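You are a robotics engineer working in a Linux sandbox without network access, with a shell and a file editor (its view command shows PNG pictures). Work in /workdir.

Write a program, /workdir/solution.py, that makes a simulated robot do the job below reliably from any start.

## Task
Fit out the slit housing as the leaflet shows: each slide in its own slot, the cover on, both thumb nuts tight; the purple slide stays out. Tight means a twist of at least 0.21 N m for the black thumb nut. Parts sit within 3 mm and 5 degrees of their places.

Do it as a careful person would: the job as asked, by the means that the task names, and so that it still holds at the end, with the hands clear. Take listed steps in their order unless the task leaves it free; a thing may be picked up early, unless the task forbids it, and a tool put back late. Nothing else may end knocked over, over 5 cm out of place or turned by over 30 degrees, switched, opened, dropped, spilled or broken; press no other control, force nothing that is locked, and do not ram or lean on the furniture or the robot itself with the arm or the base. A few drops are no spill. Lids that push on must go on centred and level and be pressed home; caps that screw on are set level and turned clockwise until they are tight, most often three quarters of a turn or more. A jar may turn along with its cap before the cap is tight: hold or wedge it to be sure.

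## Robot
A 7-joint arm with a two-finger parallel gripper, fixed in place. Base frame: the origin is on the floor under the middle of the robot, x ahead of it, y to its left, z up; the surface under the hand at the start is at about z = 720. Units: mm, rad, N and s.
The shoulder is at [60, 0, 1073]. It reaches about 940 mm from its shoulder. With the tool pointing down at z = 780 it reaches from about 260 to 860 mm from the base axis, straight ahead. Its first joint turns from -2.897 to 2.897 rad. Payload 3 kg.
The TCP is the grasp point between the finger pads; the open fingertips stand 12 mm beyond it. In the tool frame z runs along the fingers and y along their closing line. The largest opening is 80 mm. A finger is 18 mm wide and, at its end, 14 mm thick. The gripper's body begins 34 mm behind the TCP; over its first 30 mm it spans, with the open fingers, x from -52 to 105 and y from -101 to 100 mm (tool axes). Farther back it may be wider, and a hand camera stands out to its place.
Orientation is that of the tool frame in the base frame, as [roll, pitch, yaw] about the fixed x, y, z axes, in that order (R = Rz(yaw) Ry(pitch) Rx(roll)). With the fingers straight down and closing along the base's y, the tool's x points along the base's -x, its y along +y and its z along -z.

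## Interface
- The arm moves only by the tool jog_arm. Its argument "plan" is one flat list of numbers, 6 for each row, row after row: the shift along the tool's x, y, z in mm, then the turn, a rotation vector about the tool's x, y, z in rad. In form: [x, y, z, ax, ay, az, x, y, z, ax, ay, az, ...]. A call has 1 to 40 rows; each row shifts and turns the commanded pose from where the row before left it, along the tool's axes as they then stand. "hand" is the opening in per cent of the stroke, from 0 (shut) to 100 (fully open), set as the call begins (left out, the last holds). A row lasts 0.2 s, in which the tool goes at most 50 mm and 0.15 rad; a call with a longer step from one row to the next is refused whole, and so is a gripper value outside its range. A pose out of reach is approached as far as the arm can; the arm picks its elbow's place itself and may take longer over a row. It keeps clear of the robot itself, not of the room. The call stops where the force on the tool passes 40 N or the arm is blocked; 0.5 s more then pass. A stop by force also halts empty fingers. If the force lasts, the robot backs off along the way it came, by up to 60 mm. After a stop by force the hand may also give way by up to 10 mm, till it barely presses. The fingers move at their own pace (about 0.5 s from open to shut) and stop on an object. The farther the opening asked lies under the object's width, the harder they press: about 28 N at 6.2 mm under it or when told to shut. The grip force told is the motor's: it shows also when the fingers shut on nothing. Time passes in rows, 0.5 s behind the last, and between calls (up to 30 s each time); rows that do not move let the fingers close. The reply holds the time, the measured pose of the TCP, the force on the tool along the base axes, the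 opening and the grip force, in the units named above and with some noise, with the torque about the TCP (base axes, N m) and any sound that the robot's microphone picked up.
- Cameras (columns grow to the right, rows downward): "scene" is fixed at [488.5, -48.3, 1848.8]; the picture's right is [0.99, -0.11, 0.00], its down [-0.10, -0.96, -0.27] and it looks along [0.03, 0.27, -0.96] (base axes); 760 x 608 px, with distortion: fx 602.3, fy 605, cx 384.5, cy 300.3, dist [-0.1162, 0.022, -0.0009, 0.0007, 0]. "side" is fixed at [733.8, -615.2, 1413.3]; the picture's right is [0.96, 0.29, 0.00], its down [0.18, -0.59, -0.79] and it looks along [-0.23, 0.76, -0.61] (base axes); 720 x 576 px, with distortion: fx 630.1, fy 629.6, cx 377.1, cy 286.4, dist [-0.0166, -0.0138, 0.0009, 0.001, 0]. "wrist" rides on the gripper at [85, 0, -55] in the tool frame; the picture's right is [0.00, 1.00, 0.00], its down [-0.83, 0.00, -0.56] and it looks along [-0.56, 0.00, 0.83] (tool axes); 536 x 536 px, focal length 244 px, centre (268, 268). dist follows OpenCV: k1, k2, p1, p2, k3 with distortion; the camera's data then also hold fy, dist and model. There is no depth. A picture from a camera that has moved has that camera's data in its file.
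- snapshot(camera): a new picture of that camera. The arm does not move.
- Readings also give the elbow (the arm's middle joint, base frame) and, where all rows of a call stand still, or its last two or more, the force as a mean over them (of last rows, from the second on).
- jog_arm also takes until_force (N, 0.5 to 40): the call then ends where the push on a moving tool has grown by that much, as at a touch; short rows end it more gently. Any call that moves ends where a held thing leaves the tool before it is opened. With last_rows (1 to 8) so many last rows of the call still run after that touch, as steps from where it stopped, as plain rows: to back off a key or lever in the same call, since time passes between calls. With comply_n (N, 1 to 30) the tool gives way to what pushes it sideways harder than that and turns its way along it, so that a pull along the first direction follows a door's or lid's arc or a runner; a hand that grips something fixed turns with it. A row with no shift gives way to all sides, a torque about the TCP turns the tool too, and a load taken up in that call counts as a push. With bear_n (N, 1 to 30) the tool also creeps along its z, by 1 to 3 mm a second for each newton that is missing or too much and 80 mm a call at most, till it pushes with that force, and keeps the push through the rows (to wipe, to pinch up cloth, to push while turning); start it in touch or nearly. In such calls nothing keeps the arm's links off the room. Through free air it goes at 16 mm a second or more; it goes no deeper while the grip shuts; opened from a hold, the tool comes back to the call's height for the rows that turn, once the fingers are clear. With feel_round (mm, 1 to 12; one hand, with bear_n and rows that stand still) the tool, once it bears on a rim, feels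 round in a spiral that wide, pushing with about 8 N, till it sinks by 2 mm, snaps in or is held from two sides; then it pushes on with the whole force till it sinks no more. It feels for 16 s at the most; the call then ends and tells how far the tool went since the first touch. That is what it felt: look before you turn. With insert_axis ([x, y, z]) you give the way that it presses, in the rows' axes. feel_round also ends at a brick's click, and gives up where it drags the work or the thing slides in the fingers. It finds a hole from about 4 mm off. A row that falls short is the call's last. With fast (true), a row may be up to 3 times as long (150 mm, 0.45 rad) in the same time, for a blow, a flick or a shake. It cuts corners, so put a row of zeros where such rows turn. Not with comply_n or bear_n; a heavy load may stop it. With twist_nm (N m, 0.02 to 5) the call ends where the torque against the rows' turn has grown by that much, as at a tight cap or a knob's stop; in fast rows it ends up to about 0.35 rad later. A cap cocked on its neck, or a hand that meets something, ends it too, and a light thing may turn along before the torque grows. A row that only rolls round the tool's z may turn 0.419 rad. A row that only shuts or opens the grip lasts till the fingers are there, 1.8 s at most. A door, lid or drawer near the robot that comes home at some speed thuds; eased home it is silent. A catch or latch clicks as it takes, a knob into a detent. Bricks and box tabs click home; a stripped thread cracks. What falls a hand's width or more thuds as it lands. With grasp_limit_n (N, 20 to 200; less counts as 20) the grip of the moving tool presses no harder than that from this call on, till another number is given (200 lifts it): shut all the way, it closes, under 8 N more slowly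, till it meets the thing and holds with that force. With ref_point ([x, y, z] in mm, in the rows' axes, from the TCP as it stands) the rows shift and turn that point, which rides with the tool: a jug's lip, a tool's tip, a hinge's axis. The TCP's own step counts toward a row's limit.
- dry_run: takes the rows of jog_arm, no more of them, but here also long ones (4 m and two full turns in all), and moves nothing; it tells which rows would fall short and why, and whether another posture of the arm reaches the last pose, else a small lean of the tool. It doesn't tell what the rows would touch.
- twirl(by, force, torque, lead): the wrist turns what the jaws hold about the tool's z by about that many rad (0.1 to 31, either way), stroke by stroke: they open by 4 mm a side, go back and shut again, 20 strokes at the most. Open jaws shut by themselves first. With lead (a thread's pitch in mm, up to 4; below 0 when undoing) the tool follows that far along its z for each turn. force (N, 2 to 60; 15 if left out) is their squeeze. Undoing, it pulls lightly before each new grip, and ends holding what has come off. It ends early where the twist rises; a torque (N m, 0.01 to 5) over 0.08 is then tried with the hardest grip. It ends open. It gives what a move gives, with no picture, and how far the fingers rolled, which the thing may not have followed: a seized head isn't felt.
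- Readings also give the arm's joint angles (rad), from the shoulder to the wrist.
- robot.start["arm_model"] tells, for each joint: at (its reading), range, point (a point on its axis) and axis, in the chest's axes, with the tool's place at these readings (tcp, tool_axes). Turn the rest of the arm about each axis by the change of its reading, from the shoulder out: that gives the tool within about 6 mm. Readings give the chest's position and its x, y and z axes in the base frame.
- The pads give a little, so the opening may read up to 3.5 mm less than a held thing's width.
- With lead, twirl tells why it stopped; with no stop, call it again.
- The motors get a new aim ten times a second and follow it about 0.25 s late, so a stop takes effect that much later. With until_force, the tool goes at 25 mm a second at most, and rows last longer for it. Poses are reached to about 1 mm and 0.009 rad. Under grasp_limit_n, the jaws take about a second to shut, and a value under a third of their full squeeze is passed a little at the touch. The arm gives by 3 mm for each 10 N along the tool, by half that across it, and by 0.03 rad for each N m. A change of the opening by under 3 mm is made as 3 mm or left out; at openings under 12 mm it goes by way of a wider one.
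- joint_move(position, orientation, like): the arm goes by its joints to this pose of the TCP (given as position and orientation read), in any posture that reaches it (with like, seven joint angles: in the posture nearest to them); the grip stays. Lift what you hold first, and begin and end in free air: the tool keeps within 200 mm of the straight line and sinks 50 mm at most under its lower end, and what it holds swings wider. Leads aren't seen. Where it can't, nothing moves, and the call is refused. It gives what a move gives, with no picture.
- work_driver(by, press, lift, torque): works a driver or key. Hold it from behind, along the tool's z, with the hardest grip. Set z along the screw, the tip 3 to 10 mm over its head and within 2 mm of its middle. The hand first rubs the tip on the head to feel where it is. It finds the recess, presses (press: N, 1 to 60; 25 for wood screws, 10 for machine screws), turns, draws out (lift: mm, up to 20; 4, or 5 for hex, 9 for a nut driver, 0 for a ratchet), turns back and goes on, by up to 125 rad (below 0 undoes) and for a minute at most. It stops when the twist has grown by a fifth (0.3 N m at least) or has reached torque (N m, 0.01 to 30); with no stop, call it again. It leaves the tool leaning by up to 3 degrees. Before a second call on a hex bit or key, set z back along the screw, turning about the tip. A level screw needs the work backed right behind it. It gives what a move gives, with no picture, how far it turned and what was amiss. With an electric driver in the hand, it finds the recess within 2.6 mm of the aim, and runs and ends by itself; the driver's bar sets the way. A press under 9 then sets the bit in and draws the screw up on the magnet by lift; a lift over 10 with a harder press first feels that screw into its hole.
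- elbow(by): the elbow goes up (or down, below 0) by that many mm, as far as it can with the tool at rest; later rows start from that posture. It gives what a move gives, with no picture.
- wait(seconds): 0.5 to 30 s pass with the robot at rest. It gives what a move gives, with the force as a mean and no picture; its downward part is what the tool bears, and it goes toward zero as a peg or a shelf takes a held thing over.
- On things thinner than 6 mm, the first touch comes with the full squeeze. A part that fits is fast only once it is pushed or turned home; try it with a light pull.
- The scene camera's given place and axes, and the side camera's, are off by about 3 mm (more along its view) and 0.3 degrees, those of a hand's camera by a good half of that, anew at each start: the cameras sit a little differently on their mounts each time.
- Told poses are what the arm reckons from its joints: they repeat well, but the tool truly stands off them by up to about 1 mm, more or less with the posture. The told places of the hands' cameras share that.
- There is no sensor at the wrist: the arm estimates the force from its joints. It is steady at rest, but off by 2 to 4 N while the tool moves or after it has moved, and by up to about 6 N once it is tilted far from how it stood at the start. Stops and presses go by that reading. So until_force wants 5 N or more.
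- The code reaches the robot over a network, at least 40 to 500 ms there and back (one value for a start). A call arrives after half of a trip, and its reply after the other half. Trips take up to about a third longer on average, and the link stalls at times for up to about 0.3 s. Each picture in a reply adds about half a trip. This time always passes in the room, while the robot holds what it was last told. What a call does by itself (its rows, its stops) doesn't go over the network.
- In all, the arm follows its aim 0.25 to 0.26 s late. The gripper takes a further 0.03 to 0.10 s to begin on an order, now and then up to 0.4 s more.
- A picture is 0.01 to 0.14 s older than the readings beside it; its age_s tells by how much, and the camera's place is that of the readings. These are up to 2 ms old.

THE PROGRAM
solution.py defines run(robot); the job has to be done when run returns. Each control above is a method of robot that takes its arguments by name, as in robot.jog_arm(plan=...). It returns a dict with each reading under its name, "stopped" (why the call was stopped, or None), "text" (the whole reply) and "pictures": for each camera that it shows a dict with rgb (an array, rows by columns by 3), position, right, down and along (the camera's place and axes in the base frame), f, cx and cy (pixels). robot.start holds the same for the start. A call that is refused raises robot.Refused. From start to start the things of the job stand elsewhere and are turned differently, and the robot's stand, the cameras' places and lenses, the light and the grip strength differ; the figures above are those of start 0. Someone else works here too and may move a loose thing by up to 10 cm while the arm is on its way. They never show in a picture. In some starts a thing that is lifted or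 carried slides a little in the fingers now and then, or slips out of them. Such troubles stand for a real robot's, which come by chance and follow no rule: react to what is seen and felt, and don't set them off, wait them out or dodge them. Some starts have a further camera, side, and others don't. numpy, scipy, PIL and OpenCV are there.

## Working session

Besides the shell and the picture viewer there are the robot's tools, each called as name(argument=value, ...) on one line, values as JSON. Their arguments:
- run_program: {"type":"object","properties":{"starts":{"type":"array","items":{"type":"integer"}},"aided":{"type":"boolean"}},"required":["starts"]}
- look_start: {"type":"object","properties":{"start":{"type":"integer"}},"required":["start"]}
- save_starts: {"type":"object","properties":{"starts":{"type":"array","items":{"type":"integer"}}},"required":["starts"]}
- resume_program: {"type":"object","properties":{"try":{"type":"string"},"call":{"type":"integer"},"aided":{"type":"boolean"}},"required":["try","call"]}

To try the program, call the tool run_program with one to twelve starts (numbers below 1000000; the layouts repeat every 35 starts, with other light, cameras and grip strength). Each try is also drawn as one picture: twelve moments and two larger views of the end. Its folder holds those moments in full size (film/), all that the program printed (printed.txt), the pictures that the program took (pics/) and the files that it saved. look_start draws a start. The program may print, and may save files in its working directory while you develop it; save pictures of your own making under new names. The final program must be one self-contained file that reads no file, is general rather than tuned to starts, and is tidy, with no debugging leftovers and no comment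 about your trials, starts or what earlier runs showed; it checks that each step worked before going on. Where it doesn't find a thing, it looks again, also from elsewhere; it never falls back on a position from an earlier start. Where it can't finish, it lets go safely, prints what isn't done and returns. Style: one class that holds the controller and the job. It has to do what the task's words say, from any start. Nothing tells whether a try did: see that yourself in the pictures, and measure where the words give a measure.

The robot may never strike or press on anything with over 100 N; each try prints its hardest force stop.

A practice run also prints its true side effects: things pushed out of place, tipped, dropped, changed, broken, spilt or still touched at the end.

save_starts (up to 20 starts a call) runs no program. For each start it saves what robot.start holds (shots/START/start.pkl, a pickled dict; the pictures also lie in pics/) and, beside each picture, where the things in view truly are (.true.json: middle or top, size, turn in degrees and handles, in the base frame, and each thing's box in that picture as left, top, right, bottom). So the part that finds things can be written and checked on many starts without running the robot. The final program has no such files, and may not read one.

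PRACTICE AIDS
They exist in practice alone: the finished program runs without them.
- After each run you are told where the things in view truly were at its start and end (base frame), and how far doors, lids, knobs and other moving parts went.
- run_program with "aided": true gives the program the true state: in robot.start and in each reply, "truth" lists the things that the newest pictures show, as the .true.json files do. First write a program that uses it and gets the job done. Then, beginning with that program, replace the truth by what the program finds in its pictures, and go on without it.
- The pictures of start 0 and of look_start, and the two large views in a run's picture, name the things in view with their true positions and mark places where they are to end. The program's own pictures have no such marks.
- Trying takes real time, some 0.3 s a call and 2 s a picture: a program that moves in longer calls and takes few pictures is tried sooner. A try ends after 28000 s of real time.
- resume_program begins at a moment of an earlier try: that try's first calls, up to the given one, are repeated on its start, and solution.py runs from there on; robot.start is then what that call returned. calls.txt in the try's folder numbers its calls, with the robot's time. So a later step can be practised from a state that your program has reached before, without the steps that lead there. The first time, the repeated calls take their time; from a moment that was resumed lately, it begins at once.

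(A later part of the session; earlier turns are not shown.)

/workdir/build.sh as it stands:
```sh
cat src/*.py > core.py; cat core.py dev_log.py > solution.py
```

```bash
cd /workdir && sh build.sh && wc -l src/*.py && cat src/00_head.py src/10_models.py
```

```text
  231 src/00_head.py
  115 src/10_models.py
  263 src/20_arm.py
  333 src/30_vision.py
  170 src/40_plan.py
  168 src/50_look.py
  245 src/60_hand.py
  119 src/70_job.py
 1644 total
"""Fit out the slit housing as its leaflet shows.

The hand's camera surveys the bench, and models of the things are fitted to the
edges in its pictures.  Grips and paths are planned against these models.  Units
are mm, rad and N; a pose is a 4 x 4 matrix in the robot's base frame.
"""
import itertools
from collections import Counter
from types import SimpleNamespace

import cv2
import numpy as np
from scipy.spatial import KDTree
from scipy.spatial.transform import Rotation

X, Y, Z = np.eye(3)
DEG = np.pi / 180


def shift(x=0.0, y=0.0, z=0.0):
    pose = np.eye(4)
    pose[:3, 3] = x, y, z
    return pose


def turn(vector):
    pose = np.eye(4)
    pose[:3, :3] = cv2.Rodrigues(np.asarray(vector, float))[0]
    return pose


def flat(x, y, z, yaw):
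    return shift(x, y, z) @ turn(yaw * Z)


def spread(xs=(0,), ys=(0,), zs=(0,), yaws=(0,)):
    """Level poses for all combinations of these places and turns."""
    x, y, z, yaw = np.array(list(itertools.product(xs, ys, zs, yaws)), float).T
    poses = np.tile(np.eye(4), (len(x), 1, 1))
    poses[:, :3, :3], poses[:, :3, 3] = Rotation.from_rotvec(yaw[:, None] * Z).as_matrix(), np.c_[x, y, z]
    return poses


def steps(reach, step):
    return np.arange(-round(reach / step), round(reach / step) + 1) * step


def invert(pose):
    return np.linalg.inv(pose)


def raised(pose, height):
    return shift(0, 0, height) @ pose


def place(pose, points):
    return np.asarray(points, float) @ pose[:3, :3].T + pose[:3, 3]


def yaw_of(pose):
    return np.arctan2(pose[1, 0], pose[0, 0])


def lean_of(tool):
    """The angle between the fingers and straight down."""
    return np.arccos(np.clip(-tool[2, 2], -1, 1))


def end_on(in_hand):
    """Whether the hand's camera looks along a held part's z, so that its end hides the rest."""
    return abs(in_hand[:3, 2] @ CAMERA) > 0.96 * norm(CAMERA)


def rotvec(matrix):
    return Rotation.from_matrix(np.array(matrix[..., :3, :3])).as_rotvec()


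def norm(vectors):
    return np.linalg.norm(vectors, axis=-1)


def apart(a, b):
    """Distance and angle between two poses."""
    return norm(a[:3, 3] - b[:3, 3]), norm(rotvec(invert(a) @ b))


def blend(a, b, share):
    pose = a @ turn(share * rotvec(invert(a) @ b))
    pose[:3, 3] = a[:3, 3] + share * (b[:3, 3] - a[:3, 3])
    return pose


def box(x0, x1, y0, y1, z0, z1, pose=np.eye(4)):
    """A box is the pose of its middle, with its half sizes in the last row."""
    solid = pose @ shift((x0 + x1) / 2, (y0 + y1) / 2, (z0 + z1) / 2)
    solid[3, :3] = abs(x1 - x0) / 2, abs(y1 - y0) / 2, abs(z1 - z0) / 2
    return solid


def carry(pose, boxes):
    """The boxes as they stand when their frame has this pose (or these poses)."""
    boxes = np.array(boxes, float).reshape(-1, 4, 4)
    bare = boxes.copy()
    bare[:, 3, :3] = 0
    moved = np.asarray(pose)[..., None, :, :] @ bare
    moved[..., 3, :3] = boxes[:, 3, :3]
    return moved


def point_gaps(points, boxes):
    """Distance from each point to each box."""
    local = np.einsum("...kj,kji->...ki", points[..., None, :] - boxes[:, :3, 3], boxes[:, :3, :3])
    return norm(np.maximum(abs(local) - boxes[:, 3, :3], 0))


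def box_gaps(movers, fixed, offsets=((0, 0, 0),), far=25.0):
    """Least gap, up to `far`, between the fixed boxes and each set of movers (n, m, 4, 4) at each offset."""
    offsets = np.array(offsets, float)
    gaps = np.full((len(movers), len(offsets)), far)
    reach = norm(movers[..., 3, :3])[..., None] + norm(offsets - offsets.mean(0)).max() + far
    n, m, k = np.nonzero(point_gaps(movers[..., :3, 3] + offsets.mean(0), fixed) < reach)
    a, b = movers[n, m], fixed[k]
    own, other = a[:, :3, :3].transpose(0, 2, 1), b[:, :3, :3].transpose(0, 2, 1)
    axes = np.concatenate([own, other, np.cross(own[:, :, None], other[:, None]).reshape(-1, 9, 3)], 1)
    length = norm(axes)[..., None]
    axes = axes / np.maximum(length, 1e-3)
    radius = abs(axes @ a[:, :3, :3]) @ a[:, 3, :3, None] + abs(axes @ b[:, :3, :3]) @ b[:, 3, :3, None]
    gap = abs(axes @ (b[:, :3, 3:] - a[:, :3, 3:] - offsets.T)) - np.where(length > 1e-3, radius, np.inf)
    np.minimum.at(gaps, n, gap.max(1))
    return gaps


def hidden(eye, points, boxes):
    """Whether a box lies between the eye and each point."""
    if not len(boxes) or not len(points):
        return np.zeros(len(points), bool)
    start = np.einsum("kj,kji->ki", eye - boxes[:, :3, 3], boxes[:, :3, :3])
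    ray = np.einsum("nj,kji->nki", points - eye, boxes[:, :3, :3])
    ray[abs(ray) < 1e-9] = 1e-9
    half = boxes[:, 3, :3] - 0.15
    one, two = (-half - start) / ray, (half - start) / ray
    enter, leave = np.minimum(one, two).max(-1), np.maximum(one, two).min(-1)
    return ((enter < leave) & (enter < 1) & (enter > 0)).any(1)


def edge(a, b, one, two=None, dark=(0, 0, 0), step=3.0, radius=0.0):
    """Points on an edge: place, direction, the normals of its faces, its dark side if known, and its rounding."""
    a, b = np.array(a, float), np.array(b, float)
    count = max(2, round(norm(b - a) / step))
    along = (b - a) / norm(b - a)
    ends = max(0.08, radius / norm(b - a))
    return [[a + (b - a) * (ends + (1 - 2 * ends) * (i + 0.5) / count), along, one, one if two is None else two, dark,
             [radius] * 3] for i in range(count)]


def box_edges(solid, step=3.0, keep=lambda point: True, radius=0.0):
    axes, half, points = solid[:3, :3].T, solid[3, :3], []
    for i, s, t in itertools.product(range(3), (-1, 1), (-1, 1)):
        j, k = (i + 1) % 3, (i + 2) % 3
        middle = solid[:3, 3] + s * half[j] * axes[j] + t * half[k] * axes[k]
        if keep(middle):
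            points += edge(middle - half[i] * axes[i], middle + half[i] * axes[i], s * axes[j], t * axes[k],
                           step=step, radius=radius)
    return points


def opening_edges(x, half_x, half_y, z, chamfer=(0.0, 0.0), step=5.0):
    """The dark outline of a rectangular hole in a level face; the chamfer is (width, depth)."""
    points = []
    for out, half, along, length in ((X, half_x, Y, half_y), (-X, half_x, Y, half_y),
                                     (Y, half_y, X, half_x), (-Y, half_y, X, half_x)):
        low = x * X + half * out + (z - chamfer[1]) * Z
        slope = chamfer[0] * Z - chamfer[1] * out if chamfer[0] else Z
        points += edge(low - length * along, low + length * along, slope, dark=-out, step=step)
        if chamfer[0]:
            rim = low + chamfer[0] * out + chamfer[1] * Z
            points += edge(rim - length * along, rim + length * along, -slope, dark=-out, step=step)
    return points


def ring(count):
    return [np.cos(a) * X + np.sin(a) * Y for a in np.arange(count) * 2 * np.pi / count]


def hole_edges(x, radius, z):
    return [[x * X + radius * out + z * Z, np.cross(Z, out), Z, Z, -out, 0 * Z] for out in ring(12)]


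def drum_edges(radius, z0, z1, ends):
    """The edges that can outline a dark upright cylinder."""
    points = []
    for out in ring(24):
        side = np.cross(Z, out)
        points += edge(radius * out + z0 * Z, radius * out + z1 * Z, out + 0.13 * side, out - 0.13 * side, -out)
        points += [[radius * out + z * Z, side, up * Z, out, -out - up * Z, 0 * Z]
                   for z, up in ((z0, -1), (z1, 1))[:ends]]
    return points


def drum(radius, z0, z1, x=0.0):
    return [box(-radius, radius, -0.42 * radius, 0.42 * radius, z0, z1, flat(x, 0, 0, a * DEG)) for a in range(0, 180, 45)]


def corners(boxes):
    signs = np.array(list(itertools.product((-1, 1), repeat=3)))
    return np.concatenate([place(solid, signs * solid[3, :3]) for solid in boxes])


def grain_of(rgb):
    """The edges of a picture, with their directions as doubled angles."""
    level = 0.35 + 0.65 * rgb.mean(2, keepdims=True)
    slopes = [cv2.Sobel(rgb, -1, *order, scale=0.125) / level for order in ((1, 0), (0, 1))]
    dx, dy = [2 * slope - slope.mean(2, keepdims=True) for slope in slopes]
    power = (dx * dx + dy * dy).mean(2, keepdims=True)
    grain = np.dstack([(dx * dx - dy * dy).mean(2), 2 * (dx * dy).mean(2)]) / (power + 0.04 ** 2)
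    return cv2.GaussianBlur(grain, (0, 0), 0.7)


def likeness(rgb, colour):
    """From 0 to 1, how much these colours, with the bench as 1, 1, 1, are like the named one."""
    *shares, spread_, dim, bright = COLOURS[colour]
    level = rgb.max(-1)
    off = norm(rgb / (rgb.sum(-1, keepdims=True) + 1e-6) - np.float32(shares)) / spread_
    return np.exp(-off ** 4) * np.clip((level - dim) / 0.2 + 1, 0, 1) * np.clip((bright - level) / 0.12 + 1, 0, 1)


def model(shape, edges=(), screens=(), **more):
    """Boxes to keep clear of, edges to look for, and the boxes that can hide these edges."""
    return SimpleNamespace(shape=shape, edges=np.array(edges, float), screens=list(screens), **{"outline": False, **more})



# The hand, in the tool frame, without its fingers.
HAND = [box(-23, 23, -103, 103, -62, -34), box(-32, 32, -103, 103, -112, -62),
        box(-52, -25, -16, 16, -88, -45), box(-45, 45, -104, 104, -165, -112),
        box(-14, 14, -14, 14, -14, 14, shift(92.5, 0, -68.5) @ turn(-34 * DEG * Y)),
        box(-30, 30, -7, 7, -6, 6, shift(56, 0, -86) @ turn(-24 * DEG * Y))]
ROBOT = box(-90, 140, -85, 85, 0, 1150)  # its foot and shoulder
STAND = np.array([box(-205, 165, -130, 215, 700, 742), box(-190, -140, 145, 195, 740, 1300)])  # its plate and post
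TIP = 12.0  # the fingertips stand this far beyond the TCP
PAD = np.array([(x, 0, z) for x in range(-8, 9, 2) for z in range(-9, 12, 2)], float)
DOWN = turn(np.pi * Y)  # fingers down, closing along y, camera on the -x side
CAMERA = np.array([85.0, 0.0, -55.0])
CAMERA_TILT = 34.2 * DEG

# The things.  Slides and cassettes have z from the foot to the tab; the others stand on z = 0.
BENCH_Z = 720.0
TOP = 50.0  # of the housing
SLOTS = (-48.0, -24.0, 0.0, 24.0, 48.0)
POCKETS = (-81.5, 81.5)
STUDS = (-127.5, 127.5)
STUD_TOP = TOP + 20.0
LENGTH, SHOULDER = 59.0, 34.0  # of a slide or cassette, and where its tab begins
TAB = box(-6, 6, -8, 8, SHOULDER + 1, LENGTH)
PLATE = box(-1.5, 1.5, -20, 20, 0, SHOULDER)
CASE = box(-11, 11, -20, 20, 0, SHOULDER)
BODY = box(-145, 145, -30, 30, 0, TOP)
WOOD = box(-100, 100, -35, 35, 0, 32)
LID = box(-145, 145, -27, 27, 0, 6)
UNDER_LID = box(-145, 145, -40, 40, -20, -2)  # fingers that reach down here would meet the housing
REST_TOP = 14.0
BOARD = shift(0, 0, 5.8) @ turn(60 * DEG * X)  # the leaflet's face, from the middle of its lower edge
PRINT = [(-210, 0, 210, 0), (-210, 0, -210, 200), (210, 0, 210, 200), (-202, 8.5, 202, 8.5), (-202, 96.5, 202, 96.5),
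         (50, 9, 50, 96), (-103, 9, -103, 96), (56, 25.5, 193, 25.5), (56, 66.5, 193, 66.5), (56, 26, 56, 66)]
PLAN_VIEW = np.array([124.0, 46.0, 0.0])  # the middle of the leaflet's picture from above
LYING = turn(np.pi / 2 * Y)
ALONG = 2.4 * np.array([(0, 0), (1, 0), (-1, 0), (2, 0), (-2, 0), (0, 0.8), (0, -0.8), (3, 0), (-3, 0)])
AROUND = 1.3 * np.array([(0, 0), (1, 0), (-1, 0), (0, 1), (0, -1), (1, 1), (-1, -1), (1, -1), (-1, 1), (2, 0), (-2, 0)])
KNOB = box(-7, 7, -13.3, 13.3, 12, 26)

# A part also has: the middle of its coloured piece; the ways it rests on the bench; its handles, as a box, the
# axis to close along and a cost; the turns about z that leave it alike; the heights over its seat at which it
# first can touch, at which it is surely caught and from which it may slide home; how far the tool may lean there;
# and the places to try where it meets a rim.
MODELS = {
    "slide": model(
        [PLATE, TAB], box_edges(PLATE, 4, lambda p: p[0] != 0) + box_edges(TAB, 3, radius=1.15), [PLATE, TAB],
        coloured=(0, 0, 46.5), rests=[shift(0, 0, 1.5) @ turn(82.6 * DEG * Y)], spins=[0],
        entry=34, caught=28, fall=21, lean=56, nudges=ALONG,
        handles=[(TAB, 1, 0), (TAB, 0, 0.3), (PLATE, 1, 0.5), (TAB, 2, 0.7), (box(-1.5, 1.5, -8, 8, 0, LENGTH), 2, 0.7)]),
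    "cassette": model(
        [CASE, TAB], box_edges(CASE, 4) + box_edges(TAB, 3, radius=1.15), [CASE, TAB],
        coloured=(0, 0, 17), rests=[np.eye(4), shift(0, 0, 11) @ LYING, shift(0, 0, 20) @ LYING @ turn(np.pi / 2 * Z)],
        spins=[0], entry=34, caught=22, fall=14, lean=56, nudges=ALONG,
        handles=[(TAB, 0, 0), (TAB, 1, 0), (CASE, 1, 0.8), (box(-6, 6, -8, 8, 0, LENGTH), 2, 1.0)]),
    "nut": model(
        drum(13.5, 10, 26) + drum(8.5, 0, 10), drum_edges(13.4, 10, 26, 2) + drum_edges(8.4, 0, 10, 1),
        drum(12, 10.5, 25.5), outline=True,
        coloured=(0, 0, 15), rests=[np.eye(4), shift(0, 0, 13.5) @ LYING, shift(0, 0, 26) @ turn(np.pi * Y)],
        spins=range(0, 180, 15), entry=14, caught=11, fall=0, lean=4, nudges=AROUND, handles=[(KNOB, 1, 0)]),
    "cover": model(
        [LID], box_edges(LID, 8, lambda p: p[2] == 6) + opening_edges(0, 91, 10, 6, step=8)
        + [p for x in STUDS for p in hole_edges(x, 4.7, 6)],
        coloured=(0, 0, 3), rests=[np.eye(4)], spins=[0], entry=25, caught=12, fall=5, lean=50, nudges=AROUND,
        handles=[(box(x - 9, x + 9, -27, 27, 0, 6), 1, abs(x) / 50) for x in (0, -30, 30, -60, 60)]
        + [(box(x - 9, x + 9, y - 8, y + 8, 0, 6), 2, 1.5 + abs(x) / 50) for x in (0, -45, 45) for y in (-19, 19)]),
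    "rest": model([box(-105, 105, -8, 8, 0, 4)] + [box(x - 6, x + 6, -41, 41, 0, REST_TOP) for x in (-105, 105)]),
    "block": model([WOOD], box_edges(WOOD, 8, lambda p: p[2] == 32)
                   + [p for x in np.arange(-80, 81, 32) for p in opening_edges(x, 2.1, 20.65, 32, (1.25, 1.25), 8)]),
    "housing": model([BODY, box(-165, 165, -50, 50, 0, 6), box(-158, 158, -18, 18, 10, 46), box(145, 172, -13, 13, 14, 42)]
                     + [box(x - 4, x + 4, -4, 4, TOP, STUD_TOP) for x in STUDS]
                     + [box(x - 5, x + 5, y - 5, y + 5, 6, 11) for x in (-155, 155) for y in (-40, 40)],
                     box_edges(BODY, 6, lambda p: p[2] == TOP)
                     + [p for x in SLOTS for p in opening_edges(x, 2.1, 20.65, TOP, (1.25, 1.25), 8)]
                     + [p for x in POCKETS for p in opening_edges(x, 11.6, 20.65, TOP, (1.25, 1.25))]),
    "leaflet": model([box(-211, 211, -1, 301, -6, 1, BOARD), box(-211, 211, 0, 195, 0, 4), box(-150, 150, 120, 195, 0, 200)],
                     [p for u0, v0, u1, v1 in PRINT
                      for p in edge(*place(BOARD, [(u0, v0, 0), (u1, v1, 0)]), BOARD[:3, 2], step=14)]),
    "bench": model([box(-800, 800, -200, 900, -60, 0)]),
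    "unknown": model([box(-700, 700, -170, 900, -40, 80), box(-260, 290, 0, 320, -100, 0, shift(0, 45, -6) @ BOARD)]),
}

# Shares of red, green and blue, their tolerance, and the least and most brightness against the bench.
COLOURS = {
    "red": (0.62, 0.19, 0.19, 0.12, 0.45, 3), "green": (0.20, 0.50, 0.30, 0.10, 0.45, 3),
    "blue": (0.16, 0.27, 0.57, 0.12, 0.45, 3), "purple": (0.32, 0.23, 0.45, 0.08, 0.45, 3),
    "yellow": (0.49, 0.40, 0.11, 0.10, 1.15, 3), "white": (0.325, 0.33, 0.345, 0.05, 1.35, 3),
    "brass": (0.48, 0.38, 0.14, 0.12, 0.3, 3), "black": (0.32, 0.32, 0.36, 0.15, 0, 0.3),
}
SLIDES = ("red", "green", "blue", "yellow", "white")
PARTS = {"red": ("slide", "red"), "green": ("slide", "green"), "blue": ("slide", "blue"), "purple": ("slide", "purple"),
         "first nut": ("nut", "black"), "second nut": ("nut", "black"), "yellow": ("slide", "yellow"),
         "first cassette": ("cassette", "brass"), "second cassette": ("cassette", "brass"), "white": ("slide", "white")}
BENCH_AREA = (-540, 570, -165, 290)  # in the housing's frame: x from, x to, y from, y to

# How far a fit may shift and turn a thing.
ON_TOP = (10, 10, 0.01, 1e-4, 1e-4, 0.2)
FREE = (8, 8, 8, 0.2, 0.2, 0.2)
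AS_TAKEN = (0.45, 0.15, 0.45, 0.002, 0.004, 0.002)
ASKEW = (0.5, 0.5, 0.5, 0.02, 0.02, 0.02)
SLIPPED = (0.8, 0.2, 0.8, 0.003, 0.05, 0.003)

SLANTS = [slant for slant in itertools.product(range(-36, 37, 12), range(-24, 25, 8)) if any(slant)]
CLUTTER = box(-900, 900, -900, 900, 0, 45)  # the hand stays over this on its ways, whatever is known to lie there
LIFT = 72.0  # this far over a grip, the fingers are clear of all that stands on the bench
GRIP_FORCE = 32.0
NUT_GRIP, NUT_OPENING = shift(0, 0, 25) @ DOWN, 42.0  # the tool over a nut's seat, to turn it
NUT_FORCE = 28.0  # with this grip the pads slip on a nut at about 0.4 N m
TWIST = 0.27  # asked of a nut, which is tight from 0.21 N m on
PITCH = 1.25  # of the studs' thread

# The camera's places for a survey, looking straight down: x, y, height and half turns, in the housing's frame.
SURVEY = [(-390, 120, 270, 0), (-330, -20, 290, 0), (-190, 30, 300, 0), (-50, 10, 290, 0), (100, 10, 290, 0),
          (330, 10, 300, 1), (190, 10, 300, 1), (50, 10, 290, 1), (-100, 10, 290, 1)]
SECOND_SURVEY = [(-230, -70, 260, 1), (-400, 10, 260, 1), (-450, 170, 260, 0), (-340, 190, 280, 0), (-260, 70, 280, 0),
                 (-110, -60, 250, 0), (20, 40, 280, 0), (150, -60, 250, 0), (290, -50, 260, 1), (410, 70, 260, 1)]
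```

```bash
cd /workdir && cat src/20_arm.py
```

```text
class SlitHousingJob:
    """The robot's controller and the job."""

    def __init__(self, robot):
        self.robot = robot
        self.things = {}
        self.held = None  # the name of the part in the hand
        self.in_hand = self.as_taken = np.eye(4)  # its pose in the tool frame, as last seen and as last known to be
        self.held_width = 0.0
        self.views = []
        self.places = {}  # where each part belongs, in the housing's frame, in the leaflet's order
        self.postures = {}
        self.bench = None
        self.grey = None
        self.mount = np.eye(4)  # the true camera frame in the told one
        self.pinch = np.zeros(3)  # the middle of the pads' touch on it
        self.release = 80.0  # the opening that frees it
        self.slant = 0.0  # at which it was taken
        self.done = []
        self.last_seen = {}
        self.searches = Counter()
        self.failed_grips = []
        self.barred = []  # postures that the robot has refused
        self.note(robot.start)
        self.aim = self.pose
        model = robot.start["arm_model"]
        axes, origin = np.array(robot.start["chest axes"]), np.array(robot.start["chest position"])
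        self.rest = np.array(model["at"])
        self.low, self.high = np.array(model["range"]).T
        self.pivots = np.array(model["point"]) @ axes + origin
        self.axes = np.array(model["axis"]) @ axes
        self.axes /= norm(self.axes)[:, None]
        self.tool = shift(*(np.array(model["tcp"]) @ axes + origin)) @ turn(
            rotvec((np.array(model["tool_axes"]) @ axes).T))

    # ------------------------------------------------------------ kinematics

    def forward(self, joints):
        """Tool poses, joint pivots and joint axes for rows of joint angles."""
        count = len(joints)
        rot, origin = np.tile(np.eye(3), (count, 1, 1)), np.zeros((count, 3))
        pivots, axes = np.zeros((count, 7, 3)), np.zeros((count, 7, 3))
        for i, (pivot, axis) in enumerate(zip(self.pivots, self.axes)):
            pivots[:, i], axes[:, i] = rot @ pivot + origin, rot @ axis
            angle = (joints[:, i] - self.rest[i])[:, None, None]
            cross = np.cross(np.eye(3), axis)
            rot = rot @ (np.eye(3) + np.sin(angle) * cross + (1 - np.cos(angle)) * cross @ cross)
            origin = pivots[:, i] - rot @ pivot
        poses = np.tile(np.eye(4), (count, 1, 1))
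        poses[:, :3, :3], poses[:, :3, 3] = rot, origin
        return poses @ self.tool, pivots, axes

    def solve(self, goals, joints, rounds=45, ease=0.25, facing=True):
        """Joint angles for the goal poses, or for their places alone, from these seeds; also which were reached."""
        joints = np.array(joints, float)
        goals = np.broadcast_to(goals, (len(joints), 4, 4))
        middle, span = (self.high + self.low) / 2, (self.high - self.low) / 2
        for left in range(rounds, -1, -1):
            poses, pivots, axes = self.forward(joints)
            error = np.hstack([(goals[:, :3, 3] - poses[:, :3, 3]) / 300,
                               facing * rotvec(goals[:, :3, :3] @ poses[:, :3, :3].transpose(0, 2, 1))])
            if not left:
                return joints, norm(error) < 0.003
            columns = np.concatenate([np.cross(axes, poses[:, None, :3, 3] - pivots) / 300, facing * axes], 2)
            rows = columns.transpose(0, 2, 1)
            drift = -ease * (left > 8) * ((joints - middle) / span) ** 5
            drift[:, 2] -= 0.2 * ease * (left > 8) * joints[:, 2]
            wanted = error[..., None] - rows @ drift[..., None]
            step = drift + (columns @ np.linalg.solve(rows @ columns + 1e-3 * np.eye(6), wanted))[..., 0]
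            step /= np.maximum(1, abs(step).max(1, keepdims=True) / 0.4)
            joints = np.clip(joints + step, self.low + 0.04, self.high - 0.04)

    def in_reach(self, poses):
        """Whether the stretched arm would be long enough for these poses of the tool."""
        wrist, shoulder = place(invert(self.tool), self.pivots[5]), self.pivots[1] - poses[:, :3, 3]
        local = np.einsum("ni,nij->nj", shoulder, poses[:, :3, :3])
        span = norm(self.pivots[3] - self.pivots[1]) + norm(self.pivots[5] - self.pivots[3])
        return np.hypot(norm(local[:, :2]) - norm(wrist[:2]), local[:, 2] - wrist[2]) < span + 5

    def strain(self, joints):
        """How awkward a posture is: near its joints' ends, stretched, or with the elbow out."""
        room = np.minimum(joints - self.low, self.high - joints)
        return ((np.maximum(0, 0.45 - room) ** 2).sum(-1) * 12 + 0.3 * joints[..., 2] ** 2
                + 0.08 * joints[..., 4] ** 2 + 6 * np.maximum(0, 0.9 - joints[..., 3]) ** 2)

    def posture(self, poses, leave_out=(), seed=None):
        """The best posture at the first pose from which the arm passes through the others."""
        offset = poses[0][:3, 3] - self.pivots[0]
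        bearing = np.arctan2(offset[1], offset[0])
        seeds = [[bearing + swing, 0.4, -swing, 2.0, roll, 0.7, spin] for swing, roll, spin in
                 itertools.product((-0.6, 0, 0.6), (-1.2, 0, 1.2), (-2.6, -0.8, 1.0))]
        first, good = self.solve(poses[0], seeds if seed is None else [seed])
        first = joints = first[good]
        cost = np.zeros(len(first))
        for pose in poses:
            if not len(first):
                return None, np.inf
            after, good = self.solve(pose, joints, 14, 0.1)
            good &= (abs(after - joints).max(1) < 1.2) & (self.link_gaps(after, leave_out) > 5)
            first, joints, cost = first[good], after[good], np.maximum(cost, self.strain(after))[good]
        if not len(first):
            return None, np.inf
        best = np.argmin(cost + 0.02 * abs(first - self.joints).sum(1))
        return first[best], cost[best]

    # ------------------------------------------------------------ clearance

    @staticmethod
    def fingers(opening):
        inner = opening / 2
        return [part for s in (-1, 1) for part in (
            box(-9, 9, s * inner, s * (inner + 14), -12, TIP),
            box(-10, 10, s * (inner + 2), s * (inner + 21), -22, -12),
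            box(-11, 11, s * (inner + 4), s * (inner + 27), -36, -22))]

    def obstacles(self, leave_out=()):
        return np.concatenate([STAND] + [carry(thing.pose, thing.shape) for name, thing in self.things.items()
                                         if name not in leave_out and name != self.held])

    def load(self):
        """The boxes of the held part, in the tool frame."""
        if self.held is None:
            return []
        return list(carry(self.in_hand, self.things[self.held].shape))

    def gaps(self, poses, boxes, leave_out=()):
        """Least gap between the things and these boxes of the tool, at each pose."""
        return box_gaps(carry(np.array(poses), boxes), self.obstacles(leave_out))[:, 0]

    def link_gaps(self, joints, leave_out=()):
        """Least gap between the things and the arm's links, taken as balls; refused postures count as touching."""
        poses, pivots, axes = self.forward(joints)
        shoulder, upper, elbow, wrist = pivots[:, 1], pivots[:, 2], pivots[:, 3], pivots[:, 5]
        balls = [wrist + s * axes[:, 5] for s in (-45, 0, 55)] + [poses[:, :3, 3] - 215 * poses[:, :3, 2]]
        balls += [elbow + s * (wrist - elbow) for s in (0, 0.25, 0.5, 0.75)]
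        balls += [shoulder + s * (upper - shoulder) for s in (0.5, 0.75, 1)]
        radii = np.array([62, 62, 62, 58, 95, 95, 95, 100, 80, 80, 80])
        gaps = (point_gaps(np.stack(balls, 1), self.obstacles(leave_out)) - radii[:, None]).min((1, 2), initial=100)
        for barred in self.barred:
            gaps = np.minimum(gaps, 150 * (abs(joints - barred).max(1) - 0.15))
        return gaps

    # ------------------------------------------------------------ motion

    def note(self, reply):
        self.reply = reply
        self.pose = shift(*reply["position"])
        self.pose[:3, :3] = Rotation.from_euler("xyz", reply["orientation"]).as_matrix()
        self.joints = np.array(reply["joint angles"])
        self.width = reply["width"]
        if reply["stopped"] or "out of reach" in reply["text"]:
            self.aim = self.pose
        if self.held and self.width < self.held_width - 4:
            name = self.let_go()
            raise RuntimeError(f"the {name} slipped out of the fingers")

    def let_go(self):
        """Book the held part as lying where the hand has it, until a look tells better."""
        name, self.held = self.held, None
        self.things[name].pose = self.pose @ self.in_hand
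        self.things[name].sure = False
        return name

    def rows(self, goal, pace):
        distance, angle = apart(self.aim, goal)
        count = int(np.clip(np.ceil(max(distance / pace, angle / min(0.12, pace / 100))), 1, 40))
        stations = [blend(self.aim, goal, i / count) for i in range(count + 1)]
        moves = [invert(a) @ b for a, b in zip(stations, stations[1:])]
        return [float(v) for step in moves for v in (*step[:3, 3], *rotvec(step))]

    def line(self, goal, pace=20.0, **options):
        """Move the tool along a straight line; tells why it stopped, if it did."""
        plan = self.rows(goal, pace)
        self.aim = goal
        self.note(self.robot.jog_arm(plan=plan, **options))
        return self.reply["stopped"]

    def feel(self, goal, pace=2.0, force=7.0):
        """Move gently toward the goal until something is met; tells how much of the way is left."""
        return apart(self.pose, goal)[0] if self.line(goal, pace, until_force=force) else 0.0

    def trim(self, goal, pace=5.0):
        """Move gently to the goal and take out what the arm falls short of it; tells whether the way was free."""
        aim = goal
        for _ in range(4):
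            if self.feel(aim, pace, 9.0):
                return False
            distance, angle = apart(self.pose, goal)
            if distance < 0.35 and angle < 0.004:
                break
            aim = goal @ invert(self.pose) @ self.aim
        return True

    def rise(self):
        """Come straight up until the hand and its load are over what stands on the bench."""
        lowest = place(self.pose, corners(self.fingers(self.width) + self.load()))[:, 2].min() - self.bench[2, 3]
        over_housing = point_gaps(self.pose[:3, 3], carry(self.bench, [BODY]))[0] < 60
        height = min(LIFT, LIFT + 20 * over_housing - lowest)
        if height > 8 and self.feel(raised(self.aim, height), 6.0, 18.0) > 15:
            raise RuntimeError("the hand was caught on its way up")

    def set_opening(self, opening, **options):
        self.note(self.robot.jog_arm(plan=[0.0] * 18, hand=float(np.clip(opening / 0.8, 0, 100)), **options))

    def hop(self, pose, joints):
        try:
            reply = self.robot.joint_move(
                position=[float(v) for v in pose[:3, 3]], like=[float(v) for v in joints],
                orientation=[float(v) for v in Rotation.from_matrix(pose[:3, :3]).as_euler("xyz")])
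        except self.robot.Refused:
            self.barred.append(joints)
            self.postures = {}
            raise
        self.aim = pose
        self.note(reply)
        return self.reply["stopped"]

    def detours(self, goal, joints):
        """Rows of postures that may lead to the goal: first the straight and low ones, at last some at random."""
        count = int(max(2, np.ceil(abs(joints - self.joints).max() / 0.55), np.ceil(apart(self.pose, goal)[0] / 170)))
        shares = np.linspace(0, 1, count + 1)[:, None]
        direct = self.joints + shares * (joints - self.joints)
        ways = sorted(itertools.product((0, 25, 50, 90, 150, 240), (0, 60, 130), (0, -1, 1)),
                      key=lambda way: way[0] + way[1] * (4 if self.held else 1) + 20 * abs(way[2]))
        for up, back, lag in ways:  # with a lag, the tool moves mostly before it turns, or mostly after
            poses, progress = self.forward(direct)[0], np.clip((1 + abs(lag)) * shares - max(0, lag), 0, 1)
            poses[:, :3, 3] = self.pose[:3, 3] + progress * (goal - self.pose)[:3, 3] + up * Z - back * self.bench[:3, 1]
            stations = self.solve(poses, direct, 8, facing=False)[0]
            yield stations[1:-1]
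            if up:
                yield stations
        random = np.random.default_rng(len(self.failed_grips))
        for size in np.linspace(0.1, 0.8, 80):
            swerve = size * (random.normal(0, 0.6, 7) - (0, 0.6, 0, 0.4, 0, 0, 0))
            yield np.clip(direct + (0.3 + 0.7 * np.sin(np.pi * shares)) * swerve, self.low + 0.05, self.high - 0.05)

    def route(self, goal, joints):
        """Stations of a free way to the goal pose in the given posture."""
        solids = HAND + self.fingers(self.width) + self.load()
        fixed = np.concatenate([self.obstacles(), carry(self.bench, [CLUTTER]), [ROBOT]])
        for stations in self.detours(goal, joints):
            way = np.vstack([self.joints, stations, joints])
            if abs(np.diff(way, axis=0)).max() > 1.1:
                continue
            fine = np.vstack([np.linspace(a, b, 12) for a, b in zip(way, way[1:])])
            gaps = np.minimum(box_gaps(carry(self.forward(fine)[0], solids), fixed)[:, 0], self.link_gaps(fine))
            ends = np.minimum(gaps[0] - 2 + np.arange(len(gaps)), gaps[-1] - 2 + np.arange(len(gaps))[::-1])
            if (gaps > np.minimum(15, ends)).all():
                return list(zip([*self.forward(stations)[0], goal], way[1:]))
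        return None

    def travel(self, goal, joints=None):
        """Go through free air to the goal pose."""
        if joints is None:
            joints = self.posture([goal])[0]
        stations = None if joints is None else self.route(goal, joints)
        if stations is None:
            raise RuntimeError("there is no free way for the arm")
        for pose, station in stations:
            if self.hop(pose, station):
                raise RuntimeError("a move was stopped: " + self.reply["stopped"])
```

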